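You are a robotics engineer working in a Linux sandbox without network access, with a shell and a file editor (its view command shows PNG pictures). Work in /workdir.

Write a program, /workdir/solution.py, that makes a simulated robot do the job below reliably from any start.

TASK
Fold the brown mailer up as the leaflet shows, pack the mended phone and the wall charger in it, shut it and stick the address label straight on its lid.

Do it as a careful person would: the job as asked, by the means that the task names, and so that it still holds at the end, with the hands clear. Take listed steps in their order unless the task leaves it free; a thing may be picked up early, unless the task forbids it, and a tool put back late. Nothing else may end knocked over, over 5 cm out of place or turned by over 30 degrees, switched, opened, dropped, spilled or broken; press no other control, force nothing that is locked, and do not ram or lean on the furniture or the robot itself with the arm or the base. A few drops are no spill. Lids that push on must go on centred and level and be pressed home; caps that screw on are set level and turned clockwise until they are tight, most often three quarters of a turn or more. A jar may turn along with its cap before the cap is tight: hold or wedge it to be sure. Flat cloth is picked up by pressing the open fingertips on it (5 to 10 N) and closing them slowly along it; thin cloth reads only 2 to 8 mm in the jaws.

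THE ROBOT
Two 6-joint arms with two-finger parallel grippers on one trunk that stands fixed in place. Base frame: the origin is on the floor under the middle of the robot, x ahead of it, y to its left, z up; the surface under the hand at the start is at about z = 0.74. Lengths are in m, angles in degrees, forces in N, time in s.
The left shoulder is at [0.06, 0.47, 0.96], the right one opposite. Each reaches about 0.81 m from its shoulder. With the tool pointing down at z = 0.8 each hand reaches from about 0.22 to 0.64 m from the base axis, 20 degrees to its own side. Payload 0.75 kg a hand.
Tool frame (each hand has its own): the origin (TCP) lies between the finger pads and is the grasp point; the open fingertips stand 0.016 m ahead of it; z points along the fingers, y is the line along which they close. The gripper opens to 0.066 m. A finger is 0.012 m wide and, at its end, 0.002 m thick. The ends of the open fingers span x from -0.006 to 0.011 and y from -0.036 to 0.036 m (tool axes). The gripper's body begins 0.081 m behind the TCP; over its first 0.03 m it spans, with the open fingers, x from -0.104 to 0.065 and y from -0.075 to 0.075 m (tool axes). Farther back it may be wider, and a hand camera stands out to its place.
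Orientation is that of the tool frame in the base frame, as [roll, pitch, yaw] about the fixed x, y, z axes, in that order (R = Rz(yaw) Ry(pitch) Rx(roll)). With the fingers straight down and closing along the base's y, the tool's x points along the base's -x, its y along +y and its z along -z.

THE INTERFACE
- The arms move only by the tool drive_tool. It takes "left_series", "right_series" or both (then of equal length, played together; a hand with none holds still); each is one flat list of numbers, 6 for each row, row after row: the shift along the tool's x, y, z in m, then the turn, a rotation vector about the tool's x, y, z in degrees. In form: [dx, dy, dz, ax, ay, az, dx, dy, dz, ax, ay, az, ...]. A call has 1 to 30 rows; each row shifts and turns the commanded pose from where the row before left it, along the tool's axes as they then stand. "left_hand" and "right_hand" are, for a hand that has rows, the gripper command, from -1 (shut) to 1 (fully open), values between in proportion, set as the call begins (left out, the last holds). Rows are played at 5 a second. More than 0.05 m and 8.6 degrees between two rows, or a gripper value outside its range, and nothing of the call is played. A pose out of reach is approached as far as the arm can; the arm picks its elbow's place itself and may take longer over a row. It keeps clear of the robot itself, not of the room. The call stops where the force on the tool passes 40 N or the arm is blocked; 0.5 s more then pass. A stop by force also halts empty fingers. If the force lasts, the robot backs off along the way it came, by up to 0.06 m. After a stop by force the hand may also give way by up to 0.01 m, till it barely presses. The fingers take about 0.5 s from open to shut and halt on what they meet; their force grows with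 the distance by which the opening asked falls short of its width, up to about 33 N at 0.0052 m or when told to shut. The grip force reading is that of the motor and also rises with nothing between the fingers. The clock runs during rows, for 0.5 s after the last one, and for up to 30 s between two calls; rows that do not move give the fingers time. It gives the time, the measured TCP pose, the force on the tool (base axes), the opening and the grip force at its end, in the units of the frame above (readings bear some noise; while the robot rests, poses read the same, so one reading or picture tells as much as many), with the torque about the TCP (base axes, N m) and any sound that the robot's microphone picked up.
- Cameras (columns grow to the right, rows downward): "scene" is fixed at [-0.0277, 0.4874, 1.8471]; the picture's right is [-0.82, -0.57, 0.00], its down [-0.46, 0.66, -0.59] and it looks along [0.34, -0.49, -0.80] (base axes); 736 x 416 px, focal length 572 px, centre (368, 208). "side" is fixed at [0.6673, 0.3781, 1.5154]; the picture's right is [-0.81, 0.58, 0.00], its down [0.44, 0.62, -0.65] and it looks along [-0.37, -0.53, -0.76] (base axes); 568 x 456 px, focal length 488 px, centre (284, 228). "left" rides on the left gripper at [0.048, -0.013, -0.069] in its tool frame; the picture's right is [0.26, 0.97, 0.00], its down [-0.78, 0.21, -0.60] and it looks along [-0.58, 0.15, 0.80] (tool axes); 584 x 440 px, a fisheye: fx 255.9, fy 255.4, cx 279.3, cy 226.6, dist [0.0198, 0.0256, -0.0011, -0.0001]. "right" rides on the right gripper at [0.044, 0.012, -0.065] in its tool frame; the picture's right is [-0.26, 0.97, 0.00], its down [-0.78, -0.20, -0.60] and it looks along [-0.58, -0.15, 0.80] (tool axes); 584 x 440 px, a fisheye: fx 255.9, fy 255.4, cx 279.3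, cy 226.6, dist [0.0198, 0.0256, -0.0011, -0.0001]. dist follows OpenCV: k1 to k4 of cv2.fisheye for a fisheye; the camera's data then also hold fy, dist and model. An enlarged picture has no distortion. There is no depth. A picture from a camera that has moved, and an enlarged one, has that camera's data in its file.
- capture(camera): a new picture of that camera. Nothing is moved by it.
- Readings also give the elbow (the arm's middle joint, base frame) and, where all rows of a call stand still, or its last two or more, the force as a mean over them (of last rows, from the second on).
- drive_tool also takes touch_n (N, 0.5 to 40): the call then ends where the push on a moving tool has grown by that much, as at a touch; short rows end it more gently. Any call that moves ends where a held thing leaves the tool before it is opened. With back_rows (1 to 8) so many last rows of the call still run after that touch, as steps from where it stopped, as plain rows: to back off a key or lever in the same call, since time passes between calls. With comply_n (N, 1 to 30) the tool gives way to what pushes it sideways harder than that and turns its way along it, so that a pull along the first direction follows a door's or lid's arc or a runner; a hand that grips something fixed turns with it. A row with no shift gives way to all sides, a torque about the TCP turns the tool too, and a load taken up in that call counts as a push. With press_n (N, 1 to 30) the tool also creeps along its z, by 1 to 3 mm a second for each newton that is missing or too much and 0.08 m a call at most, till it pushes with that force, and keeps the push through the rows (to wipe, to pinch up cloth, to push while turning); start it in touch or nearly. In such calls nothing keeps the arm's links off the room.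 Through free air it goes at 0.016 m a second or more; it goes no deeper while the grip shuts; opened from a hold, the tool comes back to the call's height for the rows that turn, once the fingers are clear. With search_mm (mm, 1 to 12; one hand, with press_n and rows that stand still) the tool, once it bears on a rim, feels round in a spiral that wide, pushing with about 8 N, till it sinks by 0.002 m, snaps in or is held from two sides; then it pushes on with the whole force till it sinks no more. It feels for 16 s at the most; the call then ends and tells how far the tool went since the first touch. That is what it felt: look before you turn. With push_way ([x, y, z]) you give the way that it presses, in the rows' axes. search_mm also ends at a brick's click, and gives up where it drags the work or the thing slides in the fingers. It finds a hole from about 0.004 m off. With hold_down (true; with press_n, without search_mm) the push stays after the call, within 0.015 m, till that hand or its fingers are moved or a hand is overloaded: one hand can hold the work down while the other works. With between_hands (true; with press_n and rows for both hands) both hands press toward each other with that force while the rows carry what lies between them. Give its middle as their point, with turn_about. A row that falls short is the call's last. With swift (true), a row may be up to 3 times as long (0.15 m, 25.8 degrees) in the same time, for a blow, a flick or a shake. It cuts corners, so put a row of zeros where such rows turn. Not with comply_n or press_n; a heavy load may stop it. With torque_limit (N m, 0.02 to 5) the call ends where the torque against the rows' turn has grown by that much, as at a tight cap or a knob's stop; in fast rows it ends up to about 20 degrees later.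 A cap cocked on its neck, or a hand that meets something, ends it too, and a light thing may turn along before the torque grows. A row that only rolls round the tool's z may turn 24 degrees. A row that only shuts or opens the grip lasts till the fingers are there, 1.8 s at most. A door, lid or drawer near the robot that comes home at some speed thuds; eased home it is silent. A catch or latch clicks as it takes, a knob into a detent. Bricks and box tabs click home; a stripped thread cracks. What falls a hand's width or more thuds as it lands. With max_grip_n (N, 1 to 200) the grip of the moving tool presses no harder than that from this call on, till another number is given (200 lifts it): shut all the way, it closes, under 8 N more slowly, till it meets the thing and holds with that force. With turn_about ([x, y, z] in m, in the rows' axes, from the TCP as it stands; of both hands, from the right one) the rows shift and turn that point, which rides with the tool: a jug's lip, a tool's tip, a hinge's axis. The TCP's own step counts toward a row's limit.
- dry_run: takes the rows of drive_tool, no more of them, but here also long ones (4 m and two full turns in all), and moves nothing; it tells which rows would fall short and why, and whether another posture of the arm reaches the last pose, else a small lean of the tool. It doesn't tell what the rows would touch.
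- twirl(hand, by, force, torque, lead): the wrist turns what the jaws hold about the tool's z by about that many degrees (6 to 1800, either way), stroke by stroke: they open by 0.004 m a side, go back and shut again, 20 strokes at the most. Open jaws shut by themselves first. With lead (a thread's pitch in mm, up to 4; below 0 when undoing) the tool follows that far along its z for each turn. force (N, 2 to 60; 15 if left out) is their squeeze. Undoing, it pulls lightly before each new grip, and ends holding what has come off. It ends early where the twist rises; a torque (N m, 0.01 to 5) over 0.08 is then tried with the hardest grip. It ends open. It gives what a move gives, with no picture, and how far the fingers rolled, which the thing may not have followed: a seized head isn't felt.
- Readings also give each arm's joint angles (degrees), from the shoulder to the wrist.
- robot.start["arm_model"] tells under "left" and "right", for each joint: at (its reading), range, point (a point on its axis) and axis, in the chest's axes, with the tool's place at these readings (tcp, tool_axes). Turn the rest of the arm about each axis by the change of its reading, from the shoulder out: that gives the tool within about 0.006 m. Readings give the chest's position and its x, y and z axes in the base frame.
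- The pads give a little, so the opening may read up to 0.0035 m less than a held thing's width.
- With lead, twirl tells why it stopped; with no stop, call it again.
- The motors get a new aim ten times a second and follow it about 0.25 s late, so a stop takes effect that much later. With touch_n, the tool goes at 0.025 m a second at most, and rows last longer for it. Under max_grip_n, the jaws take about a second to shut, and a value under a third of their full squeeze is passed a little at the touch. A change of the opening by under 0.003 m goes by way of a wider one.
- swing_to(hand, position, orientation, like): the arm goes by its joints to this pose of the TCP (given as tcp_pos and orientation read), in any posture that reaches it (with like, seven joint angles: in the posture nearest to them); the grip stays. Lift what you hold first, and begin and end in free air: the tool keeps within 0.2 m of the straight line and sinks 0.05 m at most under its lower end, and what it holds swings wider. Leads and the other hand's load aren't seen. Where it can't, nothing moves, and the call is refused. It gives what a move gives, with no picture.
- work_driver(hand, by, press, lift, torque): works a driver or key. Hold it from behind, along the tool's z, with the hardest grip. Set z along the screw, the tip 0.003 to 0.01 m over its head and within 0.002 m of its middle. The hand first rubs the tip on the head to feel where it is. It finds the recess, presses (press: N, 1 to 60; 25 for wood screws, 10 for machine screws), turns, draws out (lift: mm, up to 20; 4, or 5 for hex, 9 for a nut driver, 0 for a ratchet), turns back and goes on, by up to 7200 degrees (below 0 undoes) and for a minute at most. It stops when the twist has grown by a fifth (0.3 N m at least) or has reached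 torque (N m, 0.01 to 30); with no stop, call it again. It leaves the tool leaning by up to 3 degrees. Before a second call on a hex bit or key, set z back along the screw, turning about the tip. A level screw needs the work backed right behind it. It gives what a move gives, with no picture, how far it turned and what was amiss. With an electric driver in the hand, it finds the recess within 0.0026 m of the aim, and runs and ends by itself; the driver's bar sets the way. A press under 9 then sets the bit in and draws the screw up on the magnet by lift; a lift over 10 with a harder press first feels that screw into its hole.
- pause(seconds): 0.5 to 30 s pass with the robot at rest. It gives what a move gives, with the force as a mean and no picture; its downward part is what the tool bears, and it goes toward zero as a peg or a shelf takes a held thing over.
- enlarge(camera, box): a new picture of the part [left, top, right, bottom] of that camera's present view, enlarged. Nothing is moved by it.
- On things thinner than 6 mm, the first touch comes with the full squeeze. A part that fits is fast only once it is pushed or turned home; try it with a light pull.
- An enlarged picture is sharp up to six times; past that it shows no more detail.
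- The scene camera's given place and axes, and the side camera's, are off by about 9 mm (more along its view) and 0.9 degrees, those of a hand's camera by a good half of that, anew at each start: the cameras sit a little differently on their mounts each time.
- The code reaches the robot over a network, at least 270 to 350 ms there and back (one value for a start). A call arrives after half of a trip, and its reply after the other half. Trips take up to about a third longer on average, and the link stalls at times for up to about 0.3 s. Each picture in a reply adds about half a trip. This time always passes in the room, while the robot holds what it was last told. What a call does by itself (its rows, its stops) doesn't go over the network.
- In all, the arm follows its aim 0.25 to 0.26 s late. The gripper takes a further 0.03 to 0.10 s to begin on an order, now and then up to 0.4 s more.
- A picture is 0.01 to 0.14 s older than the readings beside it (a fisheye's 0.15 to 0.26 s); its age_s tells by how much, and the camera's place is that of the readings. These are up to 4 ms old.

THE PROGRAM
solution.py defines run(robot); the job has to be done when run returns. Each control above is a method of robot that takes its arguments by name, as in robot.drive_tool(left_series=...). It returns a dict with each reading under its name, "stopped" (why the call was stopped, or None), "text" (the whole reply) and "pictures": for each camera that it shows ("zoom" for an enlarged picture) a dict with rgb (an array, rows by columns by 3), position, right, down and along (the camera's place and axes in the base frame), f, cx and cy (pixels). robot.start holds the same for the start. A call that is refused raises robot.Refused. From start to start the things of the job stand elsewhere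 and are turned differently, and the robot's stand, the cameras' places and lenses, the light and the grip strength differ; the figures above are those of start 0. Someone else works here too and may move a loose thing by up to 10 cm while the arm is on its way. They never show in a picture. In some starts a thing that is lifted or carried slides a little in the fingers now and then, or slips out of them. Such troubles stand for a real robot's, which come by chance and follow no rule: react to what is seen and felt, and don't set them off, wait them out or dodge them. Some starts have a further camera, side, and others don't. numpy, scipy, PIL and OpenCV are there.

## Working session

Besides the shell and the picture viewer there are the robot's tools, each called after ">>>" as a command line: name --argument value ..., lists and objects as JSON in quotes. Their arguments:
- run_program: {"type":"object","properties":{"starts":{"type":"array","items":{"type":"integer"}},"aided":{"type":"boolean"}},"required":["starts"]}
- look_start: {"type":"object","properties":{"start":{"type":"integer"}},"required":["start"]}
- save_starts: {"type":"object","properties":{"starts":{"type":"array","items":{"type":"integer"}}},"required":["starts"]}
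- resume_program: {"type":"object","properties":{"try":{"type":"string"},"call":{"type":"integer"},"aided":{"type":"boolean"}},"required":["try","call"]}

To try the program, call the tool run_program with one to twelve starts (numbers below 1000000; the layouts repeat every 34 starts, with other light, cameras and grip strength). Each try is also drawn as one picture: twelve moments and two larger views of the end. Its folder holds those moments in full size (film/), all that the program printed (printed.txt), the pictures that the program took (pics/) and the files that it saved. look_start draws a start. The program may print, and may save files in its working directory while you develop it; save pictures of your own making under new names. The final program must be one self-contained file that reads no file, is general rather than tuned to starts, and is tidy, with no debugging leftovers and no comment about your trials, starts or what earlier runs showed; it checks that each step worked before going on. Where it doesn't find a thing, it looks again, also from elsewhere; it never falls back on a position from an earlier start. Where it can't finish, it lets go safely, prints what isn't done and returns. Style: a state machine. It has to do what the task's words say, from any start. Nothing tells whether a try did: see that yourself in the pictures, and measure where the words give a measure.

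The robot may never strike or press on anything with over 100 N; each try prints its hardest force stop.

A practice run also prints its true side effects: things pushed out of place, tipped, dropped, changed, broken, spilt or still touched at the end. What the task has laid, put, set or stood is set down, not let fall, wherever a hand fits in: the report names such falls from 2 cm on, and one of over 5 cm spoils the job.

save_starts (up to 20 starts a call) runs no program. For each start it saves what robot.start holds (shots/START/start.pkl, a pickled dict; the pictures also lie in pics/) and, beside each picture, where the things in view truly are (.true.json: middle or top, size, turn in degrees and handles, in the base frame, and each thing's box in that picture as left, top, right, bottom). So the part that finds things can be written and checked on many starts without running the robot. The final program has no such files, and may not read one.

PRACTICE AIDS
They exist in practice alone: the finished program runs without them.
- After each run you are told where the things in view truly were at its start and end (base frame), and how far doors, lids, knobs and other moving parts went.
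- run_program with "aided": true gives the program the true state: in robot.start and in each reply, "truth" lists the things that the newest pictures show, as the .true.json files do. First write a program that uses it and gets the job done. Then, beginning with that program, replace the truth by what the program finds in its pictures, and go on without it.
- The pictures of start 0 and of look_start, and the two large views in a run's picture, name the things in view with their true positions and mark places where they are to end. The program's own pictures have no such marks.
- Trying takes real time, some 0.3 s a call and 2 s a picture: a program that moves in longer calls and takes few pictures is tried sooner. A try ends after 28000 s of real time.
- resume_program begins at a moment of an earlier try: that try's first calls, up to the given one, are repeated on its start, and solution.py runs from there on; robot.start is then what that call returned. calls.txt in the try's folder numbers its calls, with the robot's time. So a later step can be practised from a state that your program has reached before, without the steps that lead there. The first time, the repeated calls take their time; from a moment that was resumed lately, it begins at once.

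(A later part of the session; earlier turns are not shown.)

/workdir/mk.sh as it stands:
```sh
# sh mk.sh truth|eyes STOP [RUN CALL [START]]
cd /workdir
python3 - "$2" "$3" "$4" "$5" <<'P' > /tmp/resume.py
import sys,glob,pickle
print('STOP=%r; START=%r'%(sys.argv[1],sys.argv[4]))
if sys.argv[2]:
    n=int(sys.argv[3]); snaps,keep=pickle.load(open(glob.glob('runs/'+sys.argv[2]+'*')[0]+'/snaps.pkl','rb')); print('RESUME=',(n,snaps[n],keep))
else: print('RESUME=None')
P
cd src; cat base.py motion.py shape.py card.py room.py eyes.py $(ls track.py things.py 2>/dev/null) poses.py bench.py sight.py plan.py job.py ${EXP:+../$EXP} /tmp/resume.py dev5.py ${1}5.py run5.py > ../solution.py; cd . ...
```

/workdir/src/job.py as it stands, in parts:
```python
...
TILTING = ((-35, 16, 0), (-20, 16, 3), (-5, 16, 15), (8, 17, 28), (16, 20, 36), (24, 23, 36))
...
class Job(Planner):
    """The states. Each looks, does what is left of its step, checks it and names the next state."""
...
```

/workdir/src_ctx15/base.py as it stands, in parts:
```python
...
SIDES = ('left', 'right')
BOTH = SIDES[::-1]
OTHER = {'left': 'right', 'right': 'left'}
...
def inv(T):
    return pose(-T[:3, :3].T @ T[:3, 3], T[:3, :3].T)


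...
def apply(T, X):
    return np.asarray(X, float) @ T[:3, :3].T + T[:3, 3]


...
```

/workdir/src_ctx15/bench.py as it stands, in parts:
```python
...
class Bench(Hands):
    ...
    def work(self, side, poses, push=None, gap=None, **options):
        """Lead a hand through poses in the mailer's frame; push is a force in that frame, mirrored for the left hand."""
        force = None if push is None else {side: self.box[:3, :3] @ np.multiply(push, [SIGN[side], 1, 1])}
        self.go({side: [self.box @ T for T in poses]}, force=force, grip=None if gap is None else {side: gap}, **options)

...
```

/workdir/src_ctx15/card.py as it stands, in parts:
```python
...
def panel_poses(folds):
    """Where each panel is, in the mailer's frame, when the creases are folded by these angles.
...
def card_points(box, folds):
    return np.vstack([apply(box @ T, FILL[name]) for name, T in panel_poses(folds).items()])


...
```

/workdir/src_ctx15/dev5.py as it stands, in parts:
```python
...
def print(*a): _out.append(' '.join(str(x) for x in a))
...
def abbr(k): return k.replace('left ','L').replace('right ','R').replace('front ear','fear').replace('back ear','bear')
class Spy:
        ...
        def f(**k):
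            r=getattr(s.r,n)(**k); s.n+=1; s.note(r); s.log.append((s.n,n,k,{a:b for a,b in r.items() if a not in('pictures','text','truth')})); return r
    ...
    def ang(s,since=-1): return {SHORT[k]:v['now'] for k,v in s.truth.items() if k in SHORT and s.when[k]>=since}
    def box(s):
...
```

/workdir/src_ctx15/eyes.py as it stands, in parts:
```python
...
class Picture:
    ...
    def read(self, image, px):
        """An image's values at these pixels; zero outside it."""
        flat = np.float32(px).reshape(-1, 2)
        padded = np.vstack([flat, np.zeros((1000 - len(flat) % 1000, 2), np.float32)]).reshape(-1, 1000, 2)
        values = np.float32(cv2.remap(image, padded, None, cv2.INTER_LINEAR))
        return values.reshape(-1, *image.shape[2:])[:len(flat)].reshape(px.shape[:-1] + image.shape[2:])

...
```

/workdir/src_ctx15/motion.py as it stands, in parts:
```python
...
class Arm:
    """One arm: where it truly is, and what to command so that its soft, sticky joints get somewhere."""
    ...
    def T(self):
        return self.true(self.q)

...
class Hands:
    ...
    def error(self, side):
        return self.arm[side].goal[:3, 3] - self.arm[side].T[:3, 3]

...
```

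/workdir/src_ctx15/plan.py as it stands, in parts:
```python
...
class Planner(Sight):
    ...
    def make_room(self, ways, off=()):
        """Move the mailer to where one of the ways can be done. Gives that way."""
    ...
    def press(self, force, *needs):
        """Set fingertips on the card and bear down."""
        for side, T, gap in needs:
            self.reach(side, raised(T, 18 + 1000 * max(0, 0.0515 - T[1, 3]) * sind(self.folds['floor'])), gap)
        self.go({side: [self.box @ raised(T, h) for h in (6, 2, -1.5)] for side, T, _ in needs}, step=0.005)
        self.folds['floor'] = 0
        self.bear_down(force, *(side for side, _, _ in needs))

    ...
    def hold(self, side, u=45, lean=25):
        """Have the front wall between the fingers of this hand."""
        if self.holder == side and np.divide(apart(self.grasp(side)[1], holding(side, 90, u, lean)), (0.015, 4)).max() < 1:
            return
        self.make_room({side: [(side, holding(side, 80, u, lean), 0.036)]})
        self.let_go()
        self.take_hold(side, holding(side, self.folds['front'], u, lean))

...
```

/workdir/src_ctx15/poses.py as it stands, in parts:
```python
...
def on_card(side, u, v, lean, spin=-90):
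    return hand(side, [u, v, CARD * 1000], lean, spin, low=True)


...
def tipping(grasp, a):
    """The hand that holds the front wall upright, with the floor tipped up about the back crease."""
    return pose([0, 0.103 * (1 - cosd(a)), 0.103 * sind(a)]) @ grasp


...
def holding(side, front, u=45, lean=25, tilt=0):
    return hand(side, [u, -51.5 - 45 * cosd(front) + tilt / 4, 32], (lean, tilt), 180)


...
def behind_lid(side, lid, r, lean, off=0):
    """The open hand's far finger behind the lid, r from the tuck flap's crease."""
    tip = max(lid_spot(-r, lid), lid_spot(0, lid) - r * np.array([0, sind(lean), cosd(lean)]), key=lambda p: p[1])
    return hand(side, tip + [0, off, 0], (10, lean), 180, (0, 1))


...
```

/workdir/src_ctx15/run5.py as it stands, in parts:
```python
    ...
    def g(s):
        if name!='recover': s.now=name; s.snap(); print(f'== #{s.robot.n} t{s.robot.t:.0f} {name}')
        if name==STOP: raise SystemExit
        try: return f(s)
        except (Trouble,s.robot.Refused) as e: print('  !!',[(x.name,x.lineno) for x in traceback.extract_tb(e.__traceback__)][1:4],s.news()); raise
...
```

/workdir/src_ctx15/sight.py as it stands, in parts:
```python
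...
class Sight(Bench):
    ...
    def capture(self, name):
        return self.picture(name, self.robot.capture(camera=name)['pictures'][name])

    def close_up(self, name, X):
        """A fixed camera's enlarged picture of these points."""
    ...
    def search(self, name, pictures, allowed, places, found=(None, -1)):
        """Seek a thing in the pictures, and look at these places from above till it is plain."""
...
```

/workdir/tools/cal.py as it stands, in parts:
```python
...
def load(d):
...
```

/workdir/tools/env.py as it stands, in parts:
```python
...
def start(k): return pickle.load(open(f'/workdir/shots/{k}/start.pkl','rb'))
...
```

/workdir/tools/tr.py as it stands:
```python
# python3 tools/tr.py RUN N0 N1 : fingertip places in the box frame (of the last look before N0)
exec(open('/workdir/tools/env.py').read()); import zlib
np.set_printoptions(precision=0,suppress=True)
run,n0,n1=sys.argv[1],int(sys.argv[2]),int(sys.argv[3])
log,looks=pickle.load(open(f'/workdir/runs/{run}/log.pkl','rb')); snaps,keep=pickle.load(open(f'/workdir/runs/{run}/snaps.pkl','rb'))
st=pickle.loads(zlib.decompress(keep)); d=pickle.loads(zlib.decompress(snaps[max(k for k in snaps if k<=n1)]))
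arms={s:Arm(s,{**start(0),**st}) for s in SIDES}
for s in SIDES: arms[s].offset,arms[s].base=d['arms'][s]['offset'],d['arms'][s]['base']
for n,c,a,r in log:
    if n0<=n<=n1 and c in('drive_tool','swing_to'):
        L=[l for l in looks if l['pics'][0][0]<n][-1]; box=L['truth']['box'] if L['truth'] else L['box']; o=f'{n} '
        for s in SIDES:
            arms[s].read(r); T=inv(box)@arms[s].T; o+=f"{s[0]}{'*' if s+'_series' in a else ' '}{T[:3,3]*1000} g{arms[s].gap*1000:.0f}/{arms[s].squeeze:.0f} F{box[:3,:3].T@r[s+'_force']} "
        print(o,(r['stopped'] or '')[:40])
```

```bash
cd /workdir; export OMP_NUM_THREADS=1; cat > /tmp/s1.py <<'E'
exec(open('/workdir/tools/env.py').read()); import zlib,re,glob
np.set_printoptions(precision=0,suppress=True)
for d in sorted(glob.glob('/workdir/runs/08[3-6]_start*')):
    try: txt=open(d+'/out.txt').read()
    except: continue
    m=re.search(r' #(\d+) lid 28 .* e\(\S+,(\S+)\) g(\S+)',txt)
    if not m: continue
    n1=int(m.group(1)); log,looks=pickle.load(open(d+'/log.pkl','rb')); snaps,keep=pickle.load(open(d+'/snaps.pkl','rb'))
    st=pickle.loads(zlib.decompress(keep)); dd=pickle.loads(zlib.decompress(snaps[n1]))
    arms={s:Arm(s,{**start(0),**st}) for s in SIDES}
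    for s in SIDES: arms[s].offset,arms[s].base=dd['arms'][s]['offset'],dd['arms'][s]['base']
    L=[l for l in looks if l['pics'][0][0]<n1 and l['kind']=='look'][-1]; box=L['truth']['box']
    r=[x for x in log if x[0]==n1-1][0][3]; arms['left'].read(r); T=inv(box)@arms['left'].T
    t=dd['truth']; f=L['truth']['folds']
    print(d[-11:],'STALL' if int(m.group(2))>8 else 'ok   ',T[:3,3]*1000,' '.join(f"{k[0]}{k.split()[-1][:3]}={f[k]:.1f}" for k in ('back','left wing','right wing','left outer','right outer','left top','right top','left inner','right inner')),f"back2={t['back wall']['now']}")
E
python3 /tmp/s1.py
```

```text
085_start24 STALL [-95.   1.  55.] bbac=83.6 lwin=90.5 rwin=92.4 lout=89.5 rout=89.5 ltop=88.6 rtop=89.9 linn=90.7 rinn=89.4 back2=91.3
085_start25 STALL [-90.  -2.  59.] bbac=83.7 lwin=91.6 rwin=90.3 lout=89.5 rout=89.5 ltop=90.5 rtop=89.6 linn=88.8 rinn=89.7 back2=91.3
/085_start4 ok    [-90.   0.  61.] bbac=83.1 lwin=91.3 rwin=92.0 lout=89.5 rout=89.5 ltop=83.2 rtop=87.7 linn=96.0 rinn=91.6 back2=91.3
/085_start7 ok    [-91.  -2.  59.] bbac=83.6 lwin=91.3 rwin=92.1 lout=89.5 rout=89.5 ltop=90.1 rtop=89.3 linn=89.2 rinn=90.0 back2=83.6
/086_start0 STALL [-85.  -0.  64.] bbac=83.7 lwin=88.9 rwin=92.5 lout=89.5 rout=89.5 ltop=91.0 rtop=89.4 linn=88.3 rinn=89.9 back2=89.7
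/086_start1 ok    [-90.  -1.  59.] bbac=83.7 lwin=90.3 rwin=90.3 lout=89.5 rout=89.5 ltop=90.3 rtop=90.9 linn=89.0 rinn=88.4 back2=88.8
086_start10 STALL [-85.  -4.  62.] bbac=83.4 lwin=91.2 rwin=91.2 lout=89.5 rout=89.5 ltop=87.9 rtop=89.7 linn=91.4 rinn=89.6 back2=91.3
086_start11 STALL [-93.  -5.  56.] bbac=83.6 lwin=91.5 rwin=93.3 lout=89.5 rout=89.5 ltop=90.8 rtop=89.0 linn=88.5 rinn=90.3 back2=91.3
086_start12 STALL [-85.  -0.  63.] bbac=83.7 lwin=88.5 rwin=93.1 lout=89.5 rout=89.5 ltop=91.1 rtop=88.9 linn=88.2 rinn=90.4 back2=88.7
086_start13 ok    [-88.   0.  61.] bbac=83.4 lwin=91.6 rwin=90.7 lout=89.5 rout=89.5 ltop=89.6 rtop=87.4 linn=89.7 rinn=91.9 back2=87.9
/086_start2 STALL [-91.  -1.  58.] bbac=83.8 lwin=91.3 rwin=91.9 lout=89.5 rout=89.5 ltop=90.9 rtop=90.2 linn=88.4 rinn=89.1 back2=91.3
/086_start3 ok    [-90.  -3.  59.] bbac=83.7 lwin=89.9 rwin=92.3 lout=89.5 rout=89.5 ltop=89.5 rtop=90.2 linn=89.8 rinn=89.1 back2=83.7
086_start30 ok    [-90.  -3.  59.] bbac=83.5 lwin=91.2 rwin=93.1 lout=89.5 rout=89.5 ltop=89.6 rtop=88.9 linn=89.7 rinn=90.4 back2=83.5
/086_start6 STALL [-88.  -4.  60.] bbac=83.5 lwin=91.4 rwin=91.6 lout=89.5 rout=89.5 ltop=89.6 rtop=89.0 linn=89.7 rinn=90.3 back2=91.3
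/086_start8 STALL [-85.  -2.  63.] bbac=83.6 lwin=84.9 rwin=89.9 lout=89.5 rout=89.5 ltop=89.2 rtop=90.5 linn=90.1 rinn=88.8 back2=91.3
```

```bash
cd /workdir; export OMP_NUM_THREADS=1; cat > /tmp/s2.py <<'E'
exec(open('/workdir/tools/env.py').read()); import zlib,re,glob
np.set_printoptions(precision=0,suppress=True)
def edge(T,gap,back,lid,tuck):
    E=apply(panel_poses({'back':back,'lid':lid,'tuck':tuck})['tuck'],[[.02,.2627,0]])
    L=apply(inv(T),E)[0]*1000; s=np.sign(T[1,1]); return np.array([-s*L[1]-gap/2,L[2]])   # beyond near finger's face, beyond its tip
for tuck in (50,57,64):
    print('plan tuck',tuck,[ (p[0],*edge(behind_lid('right',*p),66,89,p[0],tuck).round()) for p in TILTING])
for d in sorted(glob.glob('/workdir/runs/08[3-6]_start*')):
    try: txt=open(d+'/out.txt').read()
    except: continue
    m=re.search(r' #(\d+) lid 28 .* e\(\S+,(\S+)\) g(\S+)',txt)
    if not m: continue
    n1=int(m.group(1)); log,looks=pickle.load(open(d+'/log.pkl','rb')); snaps,keep=pickle.load(open(d+'/snaps.pkl','rb'))
    st=pickle.loads(zlib.decompress(keep)); L=[l for l in looks if l['pics'][0][0]<n1 and l['kind']=='look'][-1]; box=L['truth']['box']; o=''
    for n in range(n1,n1+4):
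        if n not in snaps: continue
        dd=pickle.loads(zlib.decompress(snaps[n])); a=Arm('right',{**start(0),**st}); a.offset,a.base=dd['arms']['right']['offset'],dd['arms']['right']['base']
        a.read([x for x in log if x[0]==n][0][3]); t=dd['truth']; g=lambda k:t[k]['now']
        o+=f" {edge(inv(box)@a.T,a.gap*1000,g('back wall'),g('lid'),g('tuck flap'))}"
    print(d[-11:],'STALL' if int(m.group(2))>8 else 'ok   ','rest',L['truth']['folds']['tuck'],o)
E
python3 /tmp/s2.py
```

```text
plan tuck 50 [(-35, np.float64(-50.0), np.float64(-68.0)), (-20, np.float64(-38.0), np.float64(-61.0)), (-5, np.float64(-18.0), np.float64(-43.0)), (8, np.float64(-3.0), np.float64(-19.0)), (16, np.float64(2.0), np.float64(-3.0)), (24, np.float64(4.0), np.float64(5.0))]
plan tuck 57 [(-35, np.float64(-44.0), np.float64(-67.0)), (-20, np.float64(-33.0), np.float64(-57.0)), (-5, np.float64(-15.0), np.float64(-38.0)), (8, np.float64(-3.0), np.float64(-12.0)), (16, np.float64(0.0), np.float64(3.0)), (24, np.float64(2.0), np.float64(11.0))]
plan tuck 64 [(-35, np.float64(-38.0), np.float64(-64.0)), (-20, np.float64(-28.0), np.float64(-53.0)), (-5, np.float64(-13.0), np.float64(-32.0)), (8, np.float64(-3.0), np.float64(-6.0)), (16, np.float64(-2.0), np.float64(9.0)), (24, np.float64(-1.0), np.float64(17.0))]
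085_start24 STALL rest 58.2  [-1. -6.] [-1. -6.] [-1. -6.] [-1. -6.]
085_start25 STALL rest 58.8  [-0. -9.] [-0. -9.] [-0. -9.] [-0. -9.]
/085_start4 ok    rest 58.5  [10.  4.] [11.  7.] [10.  9.] [11. 15.]
/085_start7 ok    rest 59.8  [-3. -6.] [-0. -1.] [-1.  3.] [-2.  8.]
/086_start0 STALL rest 58.3  [-2. -5.] [-2. -4.] [-2. -5.] [-5. -7.]
/086_start1 ok    rest 58.6  [11.  6.] [12.  8.] [10. 11.] [10. 15.]
086_start10 STALL rest 58.2  [ -2. -10.] [ -2. -10.] [ -1. -11.] [ -1. -12.]
086_start11 STALL rest 57.0  [ -5. -12.] [ -5. -12.] [ -5. -13.] [ -5. -14.]
086_start12 STALL rest 58.5  [-3. -6.] [-3. -6.] [-3. -6.] [-4. -6.]
086_start13 ok    rest 59.8  [11.  5.] [12.  8.] [11. 10.] [10. 14.]
/086_start2 STALL rest 58.1  [-0. -9.] [-0. -9.] [ -0. -10.] [ -0. -10.]
/086_start3 ok    rest 59.1  [ -3. -11.] [-2. -6.] [-2. -1.] [0. 5.]
086_start30 ok    rest 57.8  [ 1. -7.] [ 3. -3.] [2. 0.] [3. 7.]
/086_start6 STALL rest 59.0  [-0. -2.] [ 0. -2.] [-0. -3.] [-0. -3.]
/086_start8 STALL rest 57.9  [-3. -7.] [-2. -6.] [-2. -7.] [-2. -6.]
```

```bash
cd /workdir; for k in 1 3 9 30 2 6 0 8 10 11 12 13; do echo "=== $k"; sed '/== .* shut/,$d' runs/086_start$k/out.txt | grep "!!\|^[a-z_ ]*: \|STOP\|notice\|fetch\|aside\|OFF" | grep -v "held thing" | cut -c1-175 | head -14; grep "stuck\|inhand" runs/086_start$k/out.txt | cut -c1-200; done
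```

```text
=== 1
  #959 inhand115 label [365.2 137.    4.4] c0.00 due[0. 0. 0. 0. 0. 0.] err(0,1,-0,-0.6)
  #1011 inhand123 label [395.4 -69.3 -87. ] c0.82 due[-2.   2.1 -1.1 -2.5  0.   0.6] err(0,-1,0,-0.1)
  #1064 stuck126 label [384.4 -69.2 -87.6] c0.70 due[-2.5  0.   0.   0.   0.   0. ] err(0,0,-1,1.4) inbox[14.4  0.8 60. ] 1.7 t3
=== 3
  #290 STOP stopped in row 1 (left hand): the force on the tool passed its limit at 40 N (the readings
  !! [('crease_back', 2089), ('work', 1403), ('go', 328)] box(-1,7,-1,t21) back=8 Rbear=3 lid=12 Rwing=5 Router=-7 Lfear=-10 front=77 Rfear=-10
crease_back: stopped in row 1 (left hand): the force on the tool passed its limit at 40 N (the readings are from after the stop); the commanded pose is now the measured one
  !! [('stand_front', 2111), ('make_room', 1718), ('move', 1823)] box(0,5,5) back=23 front=70
stand_front: something is in the way of the right hand
aside phone [   0.6   -0.2 -120. ] 0.10670597530756362 0.00800000262260437
  #1184 inhand143 label [349.6 157.4 -22.5] c0.11 due[ 2.9 -1.1  0.3  0.6 -0.  -5.7] err(-6,-0,2,-7.5)
  #1199 inhand146 label [389.3 -55.2 -88.5] c0.74 due[-3.  -0.1 -0.6 -1.3 -0.   1.9] err(-0,0,0,0.6)
  #1248 stuck149 label [375.6 -57.1 -91. ] c0.53 due[-4.5 -4.5  0.   0.   0.  -0.6] err(2,1,-1,2.1) inbox[14.4 -3.6 60. ] 1.3 t3
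=== 9
aside phone [  0.5  -0.3 -90. ] 0.07412181091372992 0.003000000026077032
aside charger [   0.5   -0.4 -120. ] 0.014835056090066207 0.010844516947865486
  #202 STOP stopped in row 2 (right hand): the force on the tool passed its limit at 44 N (the reading
  !! [('crease_front', 2028), ('lever', 2061), ('rock_out', 2069)] 
crease_front: stopped in row 2 (right hand): the force on the tool passed its limit at 44 N (the readings are from after the stop); the commanded pose is now the measured one
  #343 STOP stopped in row 1 (right hand): the force on the tool passed its limit at 40 N (the reading
  !! [('crease_back', 2089), ('work', 1403), ('go', 328)] box(1,7,2,t20) Lfear=-11 Louter=-7 front=78 Lbear=3 back=7 Lwing=5 lid=12 Rfear=-11
crease_back: stopped in row 1 (right hand): the force on the tool passed its limit at 40 N (the readings are from after the stop); the commanded pose is now the measured one
  #429 look51 b0.95 floor>19 front>77/0.9 OFF(-1,-3,-0.1)
  !! [('fold_wings', 2326), ('expect', 2015)] Rwing=77
fold_wings: the right wing stands at 79 degrees
  !! [('fold_wings', 2326), ('expect', 2015)] Rwing=77
fold_wings: the right wing stands at 79 degrees
  !! [('fold_wings', 2326), ('expect', 2015)] Rwing=77
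=== 30
fetch phone [ 230.2 -249.4  -75.6] [108.  -0.   0.] 14
aside phone [   0.6   -0.3 -180. ] 0.03888037707006931 0.011999999552965164
  !! [('crease_back', 2099), ('expect', 2015)] front=98 Router=1 back=-0 Rwing=1 lid=5 Rfear=-2
crease_back: the back stands at 0 degrees
  #322 STOP stopped in row 2 (left hand): the force on the tool passed its limit at 40 N (the readings
  !! [('crease_back', 2081), ('make_room', 1718), ('move', 1821)] box(1,13,-1) front=80 lid=1 Rfear=4
crease_back: stopped in row 2 (left hand): the force on the tool passed its limit at 40 N (the readings are from after the stop); the commanded pose is now the measured one
  #1097 inhand131 label [348.1  85.  -28.9] c0.00 due[0. 0. 0. 0. 0. 0.] err(-2,0,-0,-0.9)
  #1112 inhand134 label [ 389.8 -136.2  -90.3] c0.71 due[-3.5  3.5 -0.8 -1.9  0.   0.6] err(1,-2,0,0.5)
  #1164 stuck137 label [ 376.8 -141.4  -89.3] c0.81 due[-1.5 -3.   0.   0.   0.   1.3] err(0,-1,-1,-1.5) inbox[14.1 -3.4 60. ] -0.0 t3
=== 2
aside phone [   0.4   -0.4 -180. ] 0.08045224588431954 0.006541882253840708
  #245 STOP stopped in row 1 (right hand): the force on the tool passed its limit at 40 N (the reading
  !! [('crease_back', 2089), ('work', 1403), ('go', 328)] box(1,6,1,t20) Louter=-9 Lfear=-11 Lbear=3 front=79 back=6 Lwing=4 lid=14 Rfear=-11
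crease_back: stopped in row 1 (right hand): the force on the tool passed its limit at 40 N (the readings are from after the stop); the commanded pose is now the measured one
  #314 STOP stopped in row 1 (right hand): the force on the tool passed its limit at 40 N (the reading
  !! [('crease_back', 2089), ('work', 1403), ('go', 328)] box(2,17,4,t21) back=3 lid=17
crease_back: stopped in row 1 (right hand): the force on the tool passed its limit at 40 N (the readings are from after the stop); the commanded pose is now the measured one
  #349 STOP stopped in row 1 (right hand): the force on the tool passed its limit at 40 N (the reading
  !! [('crease_back', 2089), ('work', 1403), ('go', 328)] box(1,11,2,t21) 
crease_back: stopped in row 1 (right hand): the force on the tool passed its limit at 40 N (the readings are from after the stop); the commanded pose is now the measured one
  !! [('pack', 2371), ('pick', 1912)] Rwing=92 lid=-41 tuck=58
pack: the charger has been moved
  #1154 inhand142 label [365.3 141.5   5.1] c0.00 due[0. 0. 0. 0. 0. 0.] err(-0,1,2,-0.3)
  #1172 inhand145 label [399.1 -74.9 -90.6] c0.76 due[-2.   3.6 -1.2 -2.5 -0.   0. ] err(-0,-1,1,0.5)
  #1223 stuck148 label [382.8 -76.  -90.2] c0.74 due[-0.5 -4.5  0.   0.   0.   0. ] err(-0,0,-1,-0.0) inbox[15.7 -4.  60. ] 0.0 t3
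=== 6
  #922 inhand109 label [367.6 176.7   4.8] c0.00 due[0. 0. 0. 0. 0. 0.] err(-1,1,1,-1.3)
  #937 inhand112 label [396.5 -37.3 -89.9] c0.80 due[-4.   2.  -0.3 -0.6 -0.   0.6] err(0,-0,-0,0.4)
  #987 stuck115 label [382.5 -34.8 -97.1] c0.58 due[-5.2 -1.5  0.   0.   0.  -6.9] err(7,1,-2,7.6) inbox[17.7 -1.  59. ] 1.0 t3
=== 0
  #855 inhand101 label [366.  136.8   4.6] c0.00 due[0. 0. 0. 0. 0. 0.] err(-1,2,1,-0.5)
  #873 inhand104 label [401.6 -77.  -89.3] c0.86 due[-2.   3.2 -0.9 -2.5  0.   1.3] err(-0,-1,0,0.4)
  #925 stuck107 label [389.  -75.8 -90.8] c0.81 due[-4.5  0.   0.   0.   0.  -0.6] err(1,-1,-1,0.9) inbox[12.3 -0.6 60. ] 0.3 t3
=== 8
aside charger [ 0.5 -0.4  0. ] 0.1061985503179063 0.016
  !! [('stand_back', 2138), ('make_room', 1718), ('move', 1823)] box(1,-5,-2) Lfear=-15 Rfear=-15 front=70
stand_back: right hand out of reach, approached as far as the arm can: row 2 (row 2: the arm would meet the robot's body; short by 0.004 m and 1.0 degrees)
aside phone [  0.5  -0.3 -90. ] 0.10813958131160874 0.016
  #938 inhand109 label [365.5 142.9   4.8] c0.00 due[0. 0. 0. 0. 0. 0.] err(-1,0,2,-0.2)
  #953 inhand112 label [398.8 -70.3 -90. ] c0.90 due[-3.5  1.1 -0.9 -1.9  0.   0. ] err(1,-0,0,0.6)
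  #1003 stuck115 label [388.8 -70.9 -88.1] c0.81 due[-3.  -1.   0.   0.   0.   1.9] err(-1,-0,-1,-1.4) inbox[13.  -0.4 60. ] 0.7 t3
=== 10
  !! [('crease_front', 2024), ('make_room', 1718), ('move', 1823)] box(44,32,-8) 
crease_front: something is in the way of the right hand
  !! [('crease_front', 2024), ('make_room', 1718), ('move', 1823)] box(-4,6,-4) 
crease_front: something is in the way of the left hand
=== 11
aside phone [   0.4   -0.2 -180. ] 0.06371662902621199 0.00732380748540163
=== 12
=== 13
aside charger [ 0.3 -0.3  0. ] 0.114209365326071 0.007034882351756096
aside phone [   0.5   -0.2 -120. ] 0.10900446049998327 0.016
  !! [('fold_wings', 2326), ('expect', 2015)] box(2,-0,-0) 
fold_wings: the right wing stands at 5 degrees
  #1016 inhand129 label [364.7 143.9   4.9] c0.00 due[0. 0. 0. 0. 0. 0.] err(-2,1,0,-1.1)
  #1033 inhand132 label [407.4 -67.7 -88.6] c0.72 due[-4.5  0.6 -1.1 -2.5  0.   0.6] err(1,1,-0,-0.6)
  #1081 stuck135 label [394.9 -69.2 -92.2] c0.78 due[-3.  -4.5  0.   0.   0.  -3.2] err(5,1,-1,3.0) inbox[17.  -3.2 60. ] 0.3 t3
```

```bash
cd /workdir; sed -n '/#741 172/,/#778/p' runs/086_start13/out.txt | cut -c1-170
```

```text
 #741 172 F1.0 l -38,58,106 e(0,0,0) g0.0/24 box(1,-0,-2) Lwing=172
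  #744 look88 b0.51 Lwing>92/0.5
  #746 look89 b0.52 lid>-0/0.3 Rwing>44/0.0
room left None 14
  #753 look90 b0.66 front>90/0.7 BAD{'Rwing': (45, 1)}
  #758 look91 b0.80 Rwing>1
room right None 16
 #768 45 F1.1 r 106,12,101 e(-3,-6,2) g0.0/23 box(2,-1,-0) Lwing=92 lid=-0 back=84
 #769 70 F0.8 r 93,2,99 e(-2,-4,2) g0.0/23 box(2,-1,-0) 
 #770 100 F0.7 r 72,11,106 e(-1,-2,2) g0.0/23 box(2,-1,-0) 
 #771 130 F0.7 r 55,32,111 e(0,-2,1) g0.0/24 box(2,-1,-0) 
 #772 160 F0.7 r 43,50,109 e(2,0,1) g0.0/24 box(2,-1,-0) 
 #773 172 F0.6 r 39,57,107 e(1,-0,1) g0.0/24 box(2,-1,-0) lid=-6 Rwing=-3
  peek right wing 0.27
  #780 look93 b0.74 Rwing>5/0.3
  !! [('fold_wings', 2326), ('expect', 2015)] box(2,-0,-0) 
fold_wings: the right wing stands at 5 degrees
== #794 t1266 fold_wings
  #798 look96 b0.74 lid>-1/0.8 Rwing>-1/0.8
room left [412.5 -80.  -90. ] 16
room left [412.5 -80.  -90. ] 16
  #822 look100 b0.61 front>91/0.5
room right None 16
 #838 20 F1.6 r 117,35,103 e(-1,-0,0) g0.3/24 box(2,0,-0,t3) lid=-1 Rwing=19
 #839 45 F1.4 r 107,18,99 e(-2,-0,0) g0.3/24 box(2,1,-0,t3) Rwing=47
 #840 70 F1.3 r 94,7,98 e(-1,1,1) g0.3/24 box(2,0,-1,t3) Rwing=70
 #841 100 F1.2 r 72,13,103 e(-2,1,-1) g0.3/24 box(0,1,0,t2) Rwing=101
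 #842 130 F1.2 r 57,34,108 e(1,1,-2) g0.3/24 box(0,0,1,t2) lid=-4 Rwing=129
 #843 160 F1.2 r 43,50,107 e(0,1,-0) g0.3/24 Rwing=158
 #844 172 F1.1 r 38,58,106 e(-0,0,0) g0.3/23 Rwing=172
  #848 look103 b0.70 Rwing>93/0.6
== #848 t1366 fold_tuck
  #851 look104 b0.70 lid>-0/0.6 tuck>-1/0.4
room right None 16
  #865 look105 b0.70 lid>-45/0.6 tuck>60/0.5
== #865 t1403 pack
  #871 find107 phone [ 520.4 -238.2 -117.5] c0.00 err(6,-1,-8,-1.7)
  #871 find108 phone [ 414.3 -150.1  179.4] c0.27 err(-104,92,-8,61.4)
  #874 find109 phone [ 520.9 -239.4 -118.7] c0.75 err(5,-1,-8,-0.5)
room 0 None 10
  #881 look110 b0.62 front>91/0.5
  #884 find111 phone [ 519.3 -240.2 -118.7] c0.62 err(4,-0,-8,-0.5)
  #906 packed113 phone [408.  -75.5 -90.6] c0.40 err(3,1,-8,0.4) inbox[ 3.1  0.7 11. ] 181.0 t0
  #913 find115 charger [ 261.  -280.5    1.3] c0.49 err(-10,-1,-9,-1.5)
room 0 None 16
  #918 find116 charger [ 259.5 -280.     0.6] c0.72 err(-9,-1,-9,-0.8)
  #939 packed118 charger [411.5 -76.  -90.5] c0.59 err(-6,0,-9,-0.7) inbox[-6.   3.5 28. ] 180.0 t0
== #940 t1529 shut
  #943 look119 b0.69 lid>-44/0.6 tuck>52/0.5
room right None 15
  #946 look120 b0.57 BAD{'tuck': (51, 60)}
route 17 -2
 #952 lid 28 F0.3 r 20,-8,140 e(-1,-2,3) g55.1/1 lid=30 back=88 tuck=62 Rwing=91 front=86
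 #953 lid 35 F0.3 r 20,-12,125 e(-1,-2,3) g55.2/1 lid=36 tuck=76
 #954 lid 42 F0.3 r 19,-14,111 e(-2,-3,2) g55.0/0 lid=43 tuck=88
 #955 lid 49 F0.3 r 16,-18,99 e(-3,-6,3) g50.9/3 lid=51 tuck=96
 #956 lid 57 F0.3 r 16,-20,89 e(-3,-8,3) g50.4/2 lid=58 tuck=100
 #957 lid 66 F0.3 r 16,-23,79 e(-3,-7,3) g50.4/1 lid=66
 #958 lid 74 F0.3 r 16,-25,72 e(-3,-6,1) g50.4/1 lid=75 tuck=97
 #959 lid 80 F0.3 r 16,-27,69 e(-3,-5,1) g50.3/0 lid=78
  #971 look121 b0.84 lid>92/0.9
== #971 t1593 take_label
  #974 look122 b0.84 lid>92/0.9
  #977 find123 label [376.1 338.  -98.7] c0.91 err(-2,2,0,-0.5)
room (0, 0) [400. -60. -90.] 16
drag 1 [('r', array([0., 0.]), 0.06)] 16
  #1003 find127 label [376.1 338.  -98.7] c0.74 err(-2,2,0,-0.5)
 #1010 pinched l -398,-43,84 e(2,2,9) g0.1/30 lid=91 back=91 tuck=88 front=89
  #1016 feeder128 label [ 370.3  334.7 -122.1] c0.01 err(166,95,102,-54.2)
  #1016 inhand129 label [364.7 143.9   4.9] c0.00 due[0. 0. 0. 0. 0. 0.] err(-2,1,0,-1.1)
== #1016 t1660 lay_label
room (0, 0) None 16
route 10 15
  #1033 inhand132 label [407.4 -67.7 -88.6] c0.72 due[-4.5  0.6 -1.1 -2.5  0.   0.6] err(1,1,-0,-0.6)
 #1034 over l 20,-12,114 e(-0,-0,-1) g0.1/30 r 68,49,135 e(-3,-2,-1) g0.0/23 
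== #1045 t1711 press_label
  #1078 look134 b0.83 lid>92/0.9
  #1081 stuck135 label [394.9 -69.2 -92.2] c0.78 due[-3.  -4.5  0.   0.   0.  -3.2] err(5,1,-1,3.0) inbox[17.  -3.2 60. ] 0.3 t3
The job is done.
== #1081 t1753 end {'Lwing': 92, 'Lbear': 90, 'Rinner': 92, 'Rtop': 87, 'lid': 92, 'Router': 90, 'back': 91, 'Rbear': 90, 'tuck': 88, 'Rfear': 89, 'Ltop': 89, 'Louter': 9
```

```bash
cd /workdir; export OMP_NUM_THREADS=1; for k in 1 3 9 30 2 6 0 8 10 11 12 13; do echo "$k: $(sed -n '/== .* crease_back/,/== .* stand_back/p' runs/086_start$k/out.txt | grep '^room\|tipped\|STOP' | cut -c1-100 | tr '\n' '|' | sed 's/stopped in row . //g; s/: the force on the tool passed its limit at 40 N (the readings*//g' | cut -c1-420)"; done; python3 tools/tr.py 086_start2 240 246; python3 tools/tr.py 086_start2 310 314; grep -n "tipped" runs/086_start2/out.txt runs/086_start12/out.txt | cut -c1-60
```

```text
1: room right [ 337.5 -100.   -75. ] 16|room right None 16|room right None 16| #263 tipped l -20,94,3 e(0,-1,-0) g0.0/25 r 14,12,126 e(-1,-6,-3) g1.7/33 box(-1,1,-0,t66) Lfear=-1|room right [ 337.5 -100.   -70. ] 16|
3: room left None 16|room left None 16|room left None 16|  #290 STOP (left hand): the force on the tool passed its limit at 40 N (the readin|room left [ 325.   40. -100.] 16|room left None 14|room left None 16| #359 tipped l -15,12,128 e(1,-6,-2) g1.9/33 r 20,96,3 e(-0,1,0) g0.2/26 box(0,1,-0,t66) back=64 Rbe|room left [ 337.5   80.  -120. ] 16|room right [350.  80. -85.] 16|
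9: room right None 16|room right None 16|room right None 16|  #343 STOP (right hand): the force on the tool passed its limit at 40 N (the readi|room right [ 300. -100.  -65.] 16|room right None 12|room right None 14| #412 tipped l -21,98,3 e(-1,3,0) g0.1/26 r 16,11,125 e(-1,-7,-4) g1.9/33 box(-0,9,1,t60) Louter=0 f|
30: room left None 12|room left None 16|room left None 12| #288 tipped l -19,-12,85 e(-4,-45,-48) g2.6/28 r 17,110,12 e(-3,15,9) g0.0/18 box(-4,22,-6,t20) Lfe|room left [ 312.5   40.  -110. ] 16|  #322 STOP (left hand): the force on the tool passed its limit at 40 N (the readin|room left [ 312.5   -0.  -105. ] 16|room left [ 312.5   -0.  -110. ] 16|room left None 10| #412 tipped l -15,10,128 e(0,-7,-2) g2.3/28 r 21,95,3 
2: room right None 16|room right None 16|room right None 16|  #245 STOP (right hand): the force on the tool passed its limit at 40 N (the readi|room right [ 300. -100.  -65.] 16|room right None 9|room right None 12|  #314 STOP (right hand): the force on the tool passed its limit at 40 N (the readi|room right None 16|room right None 16|room right None 16|  #349 STOP (right hand): the force on the tool passed its limit at
6: room right [375.  20. -90.] 16|room right None 16|room right None 16| #274 tipped l -16,94,3 e(4,-1,-0) g0.0/25 r 13,10,126 e(-1,-8,-4) g2.0/33 box(-1,1,-0,t65) Lfear=-3|room right None 16|
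0: room right None 12|room right None 14|room right None 14| #184 tipped l -19,94,2 e(1,-1,-0) g0.0/25 r 13,13,128 e(-1,-4,-2) g1.4/33 box(-0,1,-0,t67) back=66 |room right None 15|
8: room right None 13|room right None 14|room right None 15| #222 tipped l -18,93,2 e(2,-2,-1) g0.0/16 r 14,14,127 e(-0,-3,-2) g2.1/21 box(-0,1,-0,t67) back=67 |room right None 16|
10: room right None 16|room right None 16|room right None 16| #322 tipped l -21,91,1 e(-1,-4,-1) g0.0/26 r 14,15,129 e(-0,-3,-2) g1.6/33 box(0,1,-0,t68) front=23|room right None 16|
11: room left None 13|room left None 13|room left None 16| #255 tipped l -13,13,125 e(1,-5,-3) g1.9/33 r 19,94,2 e(-1,-1,-1) g0.0/26 box(0,1,-0,t67) back=66 L|room left None 16|
12: room right [337.5 -60.  -85. ] 16|room right None 16|room right None 16| #228 tipped l -17,90,2 e(3,-5,-1) g0.0/25 r 15,11,126 e(-1,-7,-3) g1.6/33 box(-1,-1,0,t66) Lfear=-1|room right [350. -60. -80.] 16|
13: room left None 16|room left None 16|room left None 16| #258 tipped l -14,13,126 e(1,-5,-3) g1.9/30 r 20,93,2 e(0,-2,-0) g0.0/18 box(1,2,-1,t66) back=66 Rf|room left None 16|
241 l*[-22.  93.  23.] g0/26 F[-8.  3.  3.] r [ 15. -51.  31.] g2/33 F[ 1. -1.  5.]  
242 l*[-20.  93.   4.] g0/26 F[-5.  3.  4.] r [ 15. -51.  31.] g2/33 F[ 1. -1.  5.]  
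243 l*[-21.  94.   2.] g0/25 F[ 4. -0. 14.] r [ 16. -51.  31.] g2/33 F[ 1. -1.  4.]  
244 l [-21.  96.  10.] g0/26 F[-13.   5.  30.] r*[ 11. -31.  91.] g3/33 F[ -3. -36. -15.]  
245 l [-20.  98.  12.] g0/26 F[-6.  3.  5.] r*[ 12. -34.  90.] g2/34 F[ 1. -2. -3.]  stopped in row 1 (right hand): the force
246 l [-20.  98.  12.] g0/26 F[0. 1. 1.] r [ 12. -34.  89.] g2/33 F[ 0. -2. -3.]  
310 l*[-20.  95.   2.] g0/26 F[-0.  0. 14.] r [ 14. -51.  32.] g2/33 F[ 2. -2.  2.]  
311 l [-20.  98.  12.] g0/26 F[-12.  -0.  30.] r*[  9. -33.  97.] g2/33 F[  3. -25. -16.]  
312 l [-20.  99.  13.] g0/26 F[-15.   1.  31.] r*[  9. -29.  99.] g3/33 F[  5. -31. -15.]  
313 l [-20. 102.  13.] g0/25 F[-15.   0.  32.] r*[  9. -24. 100.] g3/33 F[  7. -34. -14.]  
314 l [-21. 110.  15.] g0/26 F[-2.  1.  4.] r*[ 13. -21.  97.] g2/33 F[-1.  4. -4.]  stopped in row 1 (right hand): the force
runs/086_start2/out.txt:75: #418 tipped l -13,11,127 e(2,-7,
runs/086_start12/out.txt:37: #228 tipped l -17,90,2 e(3,-5,-
```

```bash
cd /workdir; cat > exp/back1.py <<'E'

def crease_back(self):
    r = self.robot
    wall = lambda s: (s, on_card(s, 20, 95, (28, 8)), 0)
    needs = lambda s: [wall(OTHER[s])] + [(s, tipping(holding(s, 90, 15), a), 0.036) for a in (0, 40, 76)]
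    side = self.make_room({s: needs(s) for s in BOTH})
    other = OTHER[side]
    def tell(tag):
        for c in self.cameras: r.capture(camera=c)
        A = r.ang(r.n - 3); F = [x[3] for x in r.log if 'left_force' in x[3]][-1]
        self.st(tag)
        print('     ', ' '.join(f'{abbr(k)}={A[k]:.0f}' for k in sorted(A) if k.split()[-1] not in ('top', 'inner', 'wing', 'tuck')), 'F', self.box[:3, :3].T @ F[side + '_force'], self.box[:3, :3].T @ F[other + '_force'])
    tell('before')
    self.hold(side, 15)
    self.make_room({side: needs(side)})
    grasp = self.grasp(side)[1]
    self.press(14, wall(other))
    tell('0')
    for a in (6, 12, 20, 28, 36, 44):
        self.work(side, [tipping(grasp, a)], (0, 0, 0), step=0.016)
        tell(str(a))
        if np.linalg.norm(self.error(side)) > 0.016 and a > 20:
            for c in self.fixed: self.close_up(c, card_points(self.box, self.folds))
            break
    raise SystemExit
Job.crease_back = crease_back
E
EXP=exp/back1.py sh mk.sh eyes none
```

```text
(no output)
```

>>> run_program --starts '[2,3]' --aided true

```text
start 2: the program ran to its end; ended at 411 s after 300 calls; force stops 0; side effects: rp mailer front is still touched; rp mailer back is still touched; rp mailer left inner is still touched; picture: runs/088_start2/film.png
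truly, at the start (base frame, m): brown mailer middle [0.282, -0.103, 0.741], turned -105.0 degrees; mended phone middle [0.392, -0.324, 0.748], turned 95.0 degrees; brown mailer inside top [0.286, -0.104, 0.743], turned -105.0 degrees; wall charger middle [0.51, -0.336, 0.749], turned -77.0 degrees; address label middle [0.496, 0.185, 0.815], turned -59.0 degrees; brown mailer left outer wall middle [0.312, 0.011, 0.741], turned to -0.0 degrees (shut 90.0, open 0.0); brown mailer left front ear middle [0.233, 0.021, 0.741], turned to -0.0 degrees (shut 90.0, open 0.0); brown mailer left wall top middle [0.321, 0.043, 0.741], turned to -0.0 degrees (shut 90.0, open 0.0); brown mailer left inner wall middle [0.329, 0.073, 0.741], turned to -0.0 degrees (shut 90.0, open 0.0); brown mailer left back ear middle [0.387, -0.02, 0.741], turned to 0.0 degrees (shut 90.0, open 0.0); brown mailer front wall middle [0.204, -0.083, 0.741], turned to 0.0 degrees (shut 90.0, open 0.0); brown mailer right lid wing middle [0.413, -0.239, 0.741], turned to 0.0 degrees (shut 90.0, open 0.0); brown mailer right back ear middle [0.332, -0.227, 0.741], turned to 0.0 degrees (shut 90.0, open 0.0); brown mailer back wall middle [0.361, -0.124, 0.741], turned to -0.0 degrees (shut 90.0, open 0.0); brown mailer right inner wall middle [0.236, -0.28, 0.741], turned to -0.0 degrees (shut 90.0, open 0.0); brown mailer right wall top middle [0.244, -0.249, 0.741], turned to -0.0 degrees (shut 90.0, open 0.0)
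truly, at the end (base frame, m): brown mailer middle [0.322, -0.116, 0.773], turned -43.0 degrees; mended phone middle [0.415, -0.377, 0.748], turned 0.0 degrees; brown mailer inside top [0.325, -0.112, 0.773], turned -43.0 degrees; wall charger middle [0.51, -0.336, 0.749], turned -77.0 degrees; address label middle [0.496, 0.185, 0.815], turned -59.0 degrees; brown mailer front wall middle [0.29, -0.15, 0.819], turned to 73.0 degrees (shut 90.0, open 0.0); brown mailer back wall middle [0.374, -0.059, 0.748], turned to 7.2 degrees (shut 90.0, open 0.0); brown mailer lid middle [0.428, -0.002, 0.742], turned to 12.8 degrees (shut 90.0, open 0.0); brown mailer left back ear middle [0.295, 0.013, 0.748], turned to 0.1 degrees (shut 90.0, open 0.0); brown mailer right front ear middle [0.365, -0.226, 0.819], turned to -11.4 degrees (shut 90.0, open 0.0); brown mailer left lid wing middle [0.356, 0.066, 0.742], turned to 1.0 degrees (shut 90.0, open 0.0); brown mailer right outer wall middle [0.408, -0.196, 0.773], turned to 0.1 degrees (shut 90.0, open 0.0); brown mailer left outer wall middle [0.234, -0.037, 0.766], turned to -12.9 degrees (shut 90.0, open 0.0); brown mailer left front ear middle [0.208, -0.08, 0.818], turned to -11.4 degrees (shut 90.0, open 0.0); brown mailer right back ear middle [0.452, -0.133, 0.75], turned to 0.3 degrees (shut 90.0, open 0.0); brown mailer tuck flap middle [0.48, 0.054, 0.742], turned to 0.2 degrees (shut 90.0, open 0.0)
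truly, parts that move: brown mailer left outer wall turns from 90 (shut) to 0 (open) degrees: -0 at the start, -12.9 to 0.8 on the way, -12.9 at the end; brown mailer left front ear turns from 90 (shut) to 0 (open) degrees: -0 at the start, -28.4 to 5.7 on the way, -11.4 at the end; brown mailer left wall top turns from 90 (shut) to 0 (open) degrees: -0 at the start, -0 to -0 on the way, -0 at the end; brown mailer left inner wall turns from 90 (shut) to 0 (open) degrees: -0 at the start, -0 to -0 on the way, -0 at the end; brown mailer left back ear turns from 90 (shut) to 0 (open) degrees: 0 at the start, -0.1 to 1.3 on the way, 0.1 at the end; brown mailer front wall turns from 90 (shut) to 0 (open) degrees: 0 at the start, 0 to 147.6 on the way, 73 at the end; brown mailer right lid wing turns from 90 (shut) to 0 (open) degrees: 0 at the start, 0 to 0.2 on the way, 0.2 at the end; brown mailer right back ear turns from 90 (shut) to 0 (open) degrees: 0 at the start, 0 to 0.3 on the way, 0.3 at the end

start 3: the program ran to its end; ended at 437 s after 307 calls; force stops 0; side effects: rp mailer front is still touched; rp mailer back is still touched; rp mailer right inner is still touched; picture: runs/088_start3/film.png
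truly, at the start (base frame, m): brown mailer middle [0.228, 0.034, 0.741], turned -93.0 degrees; mended phone middle [0.292, -0.219, 0.748], turned -177.0 degrees; brown mailer inside top [0.232, 0.034, 0.743], turned -93.0 degrees; wall charger middle [0.46, -0.187, 0.749], turned -36.0 degrees; address label middle [0.344, 0.391, 0.815], turned -109.0 degrees; brown mailer left back ear middle [0.313, 0.138, 0.741], turned to 0.0 degrees (shut 90.0, open 0.0); brown mailer left lid wing middle [0.394, 0.125, 0.741], turned to 0.0 degrees (shut 90.0, open 0.0); brown mailer back wall middle [0.309, 0.03, 0.741], turned to -0.0 degrees (shut 90.0, open 0.0); brown mailer left outer wall middle [0.234, 0.152, 0.741], turned to -0.0 degrees (shut 90.0, open 0.0); brown mailer left wall top middle [0.236, 0.185, 0.741], turned to -0.0 degrees (shut 90.0, open 0.0); brown mailer right back ear middle [0.303, -0.077, 0.741], turned to 0.0 degrees (shut 90.0, open 0.0); brown mailer lid middle [0.389, 0.027, 0.741], turned to -0.0 degrees (shut 90.0, open 0.0); brown mailer right lid wing middle [0.384, -0.072, 0.741], turned to 0.0 degrees (shut 90.0, open 0.0); brown mailer left inner wall middle [0.237, 0.217, 0.741], turned to -0.0 degrees (shut 90.0, open 0.0); brown mailer right outer wall middle [0.223, -0.084, 0.741], turned to -0.0 degrees (shut 90.0, open 0.0); brown mailer right wall top middle [0.221, -0.116, 0.741], turned to -0.0 degrees (shut 90.0, open 0.0)
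truly, at the end (base frame, m): brown mailer middle [0.334, 0.078, 0.777], turned -132.0 degrees; mended phone middle [0.292, -0.219, 0.748], turned -177.0 degrees; brown mailer inside top [0.338, 0.076, 0.777], turned -132.0 degrees; wall charger middle [0.46, -0.187, 0.749], turned -36.0 degrees; address label middle [0.344, 0.391, 0.815], turned -109.0 degrees; brown mailer front wall middle [0.3, 0.109, 0.825], turned to 72.3 degrees (shut 90.0, open 0.0); brown mailer back wall middle [0.391, 0.027, 0.75], turned to 5.8 degrees (shut 90.0, open 0.0); brown mailer lid middle [0.449, -0.026, 0.743], turned to 15.6 degrees (shut 90.0, open 0.0); brown mailer right back ear middle [0.318, -0.051, 0.749], turned to 0.2 degrees (shut 90.0, open 0.0); brown mailer left front ear middle [0.369, 0.191, 0.826], turned to -9.7 degrees (shut 90.0, open 0.0); brown mailer right lid wing middle [0.383, -0.098, 0.742], turned to 1.1 degrees (shut 90.0, open 0.0); brown mailer left outer wall middle [0.414, 0.166, 0.779], turned to 0.2 degrees (shut 90.0, open 0.0); brown mailer right front ear middle [0.225, 0.032, 0.822], turned to -9.7 degrees (shut 90.0, open 0.0); brown mailer right outer wall middle [0.254, -0.006, 0.768], turned to -15.2 degrees (shut 90.0, open 0.0); brown mailer left back ear middle [0.463, 0.107, 0.753], turned to 0.4 degrees (shut 90.0, open 0.0); brown mailer tuck flap middle [0.505, -0.077, 0.743], turned to 0.3 degrees (shut 90.0, open 0.0)
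truly, parts that move: brown mailer left back ear turns from 90 (shut) to 0 (open) degrees: 0 at the start, 0 to 0.4 on the way, 0.4 at the end; brown mailer left lid wing turns from 90 (shut) to 0 (open) degrees: 0 at the start, 0 to 0.2 on the way, 0.2 at the end; brown mailer back wall turns from 90 (shut) to 0 (open) degrees: -0 at the start, -0 to 11.2 on the way, 5.8 at the end; brown mailer left outer wall turns from 90 (shut) to 0 (open) degrees: -0 at the start, -0.7 to 0.5 on the way, 0.2 at the end; brown mailer left wall top turns from 90 (shut) to 0 (open) degrees: -0 at the start, -0 to 1 on the way, 0.7 at the end; brown mailer right back ear turns from 90 (shut) to 0 (open) degrees: 0 at the start, -0.1 to 1.1 on the way, 0.2 at the end; brown mailer lid turns from 90 (shut) to 0 (open) degrees: -0 at the start, -0 to 15.6 on the way, 15.6 at the end; brown mailer right lid wing turns from 90 (shut) to 0 (open) degrees: 0 at the start, 0 to 1.1 on the way, 1.1 at the end
```

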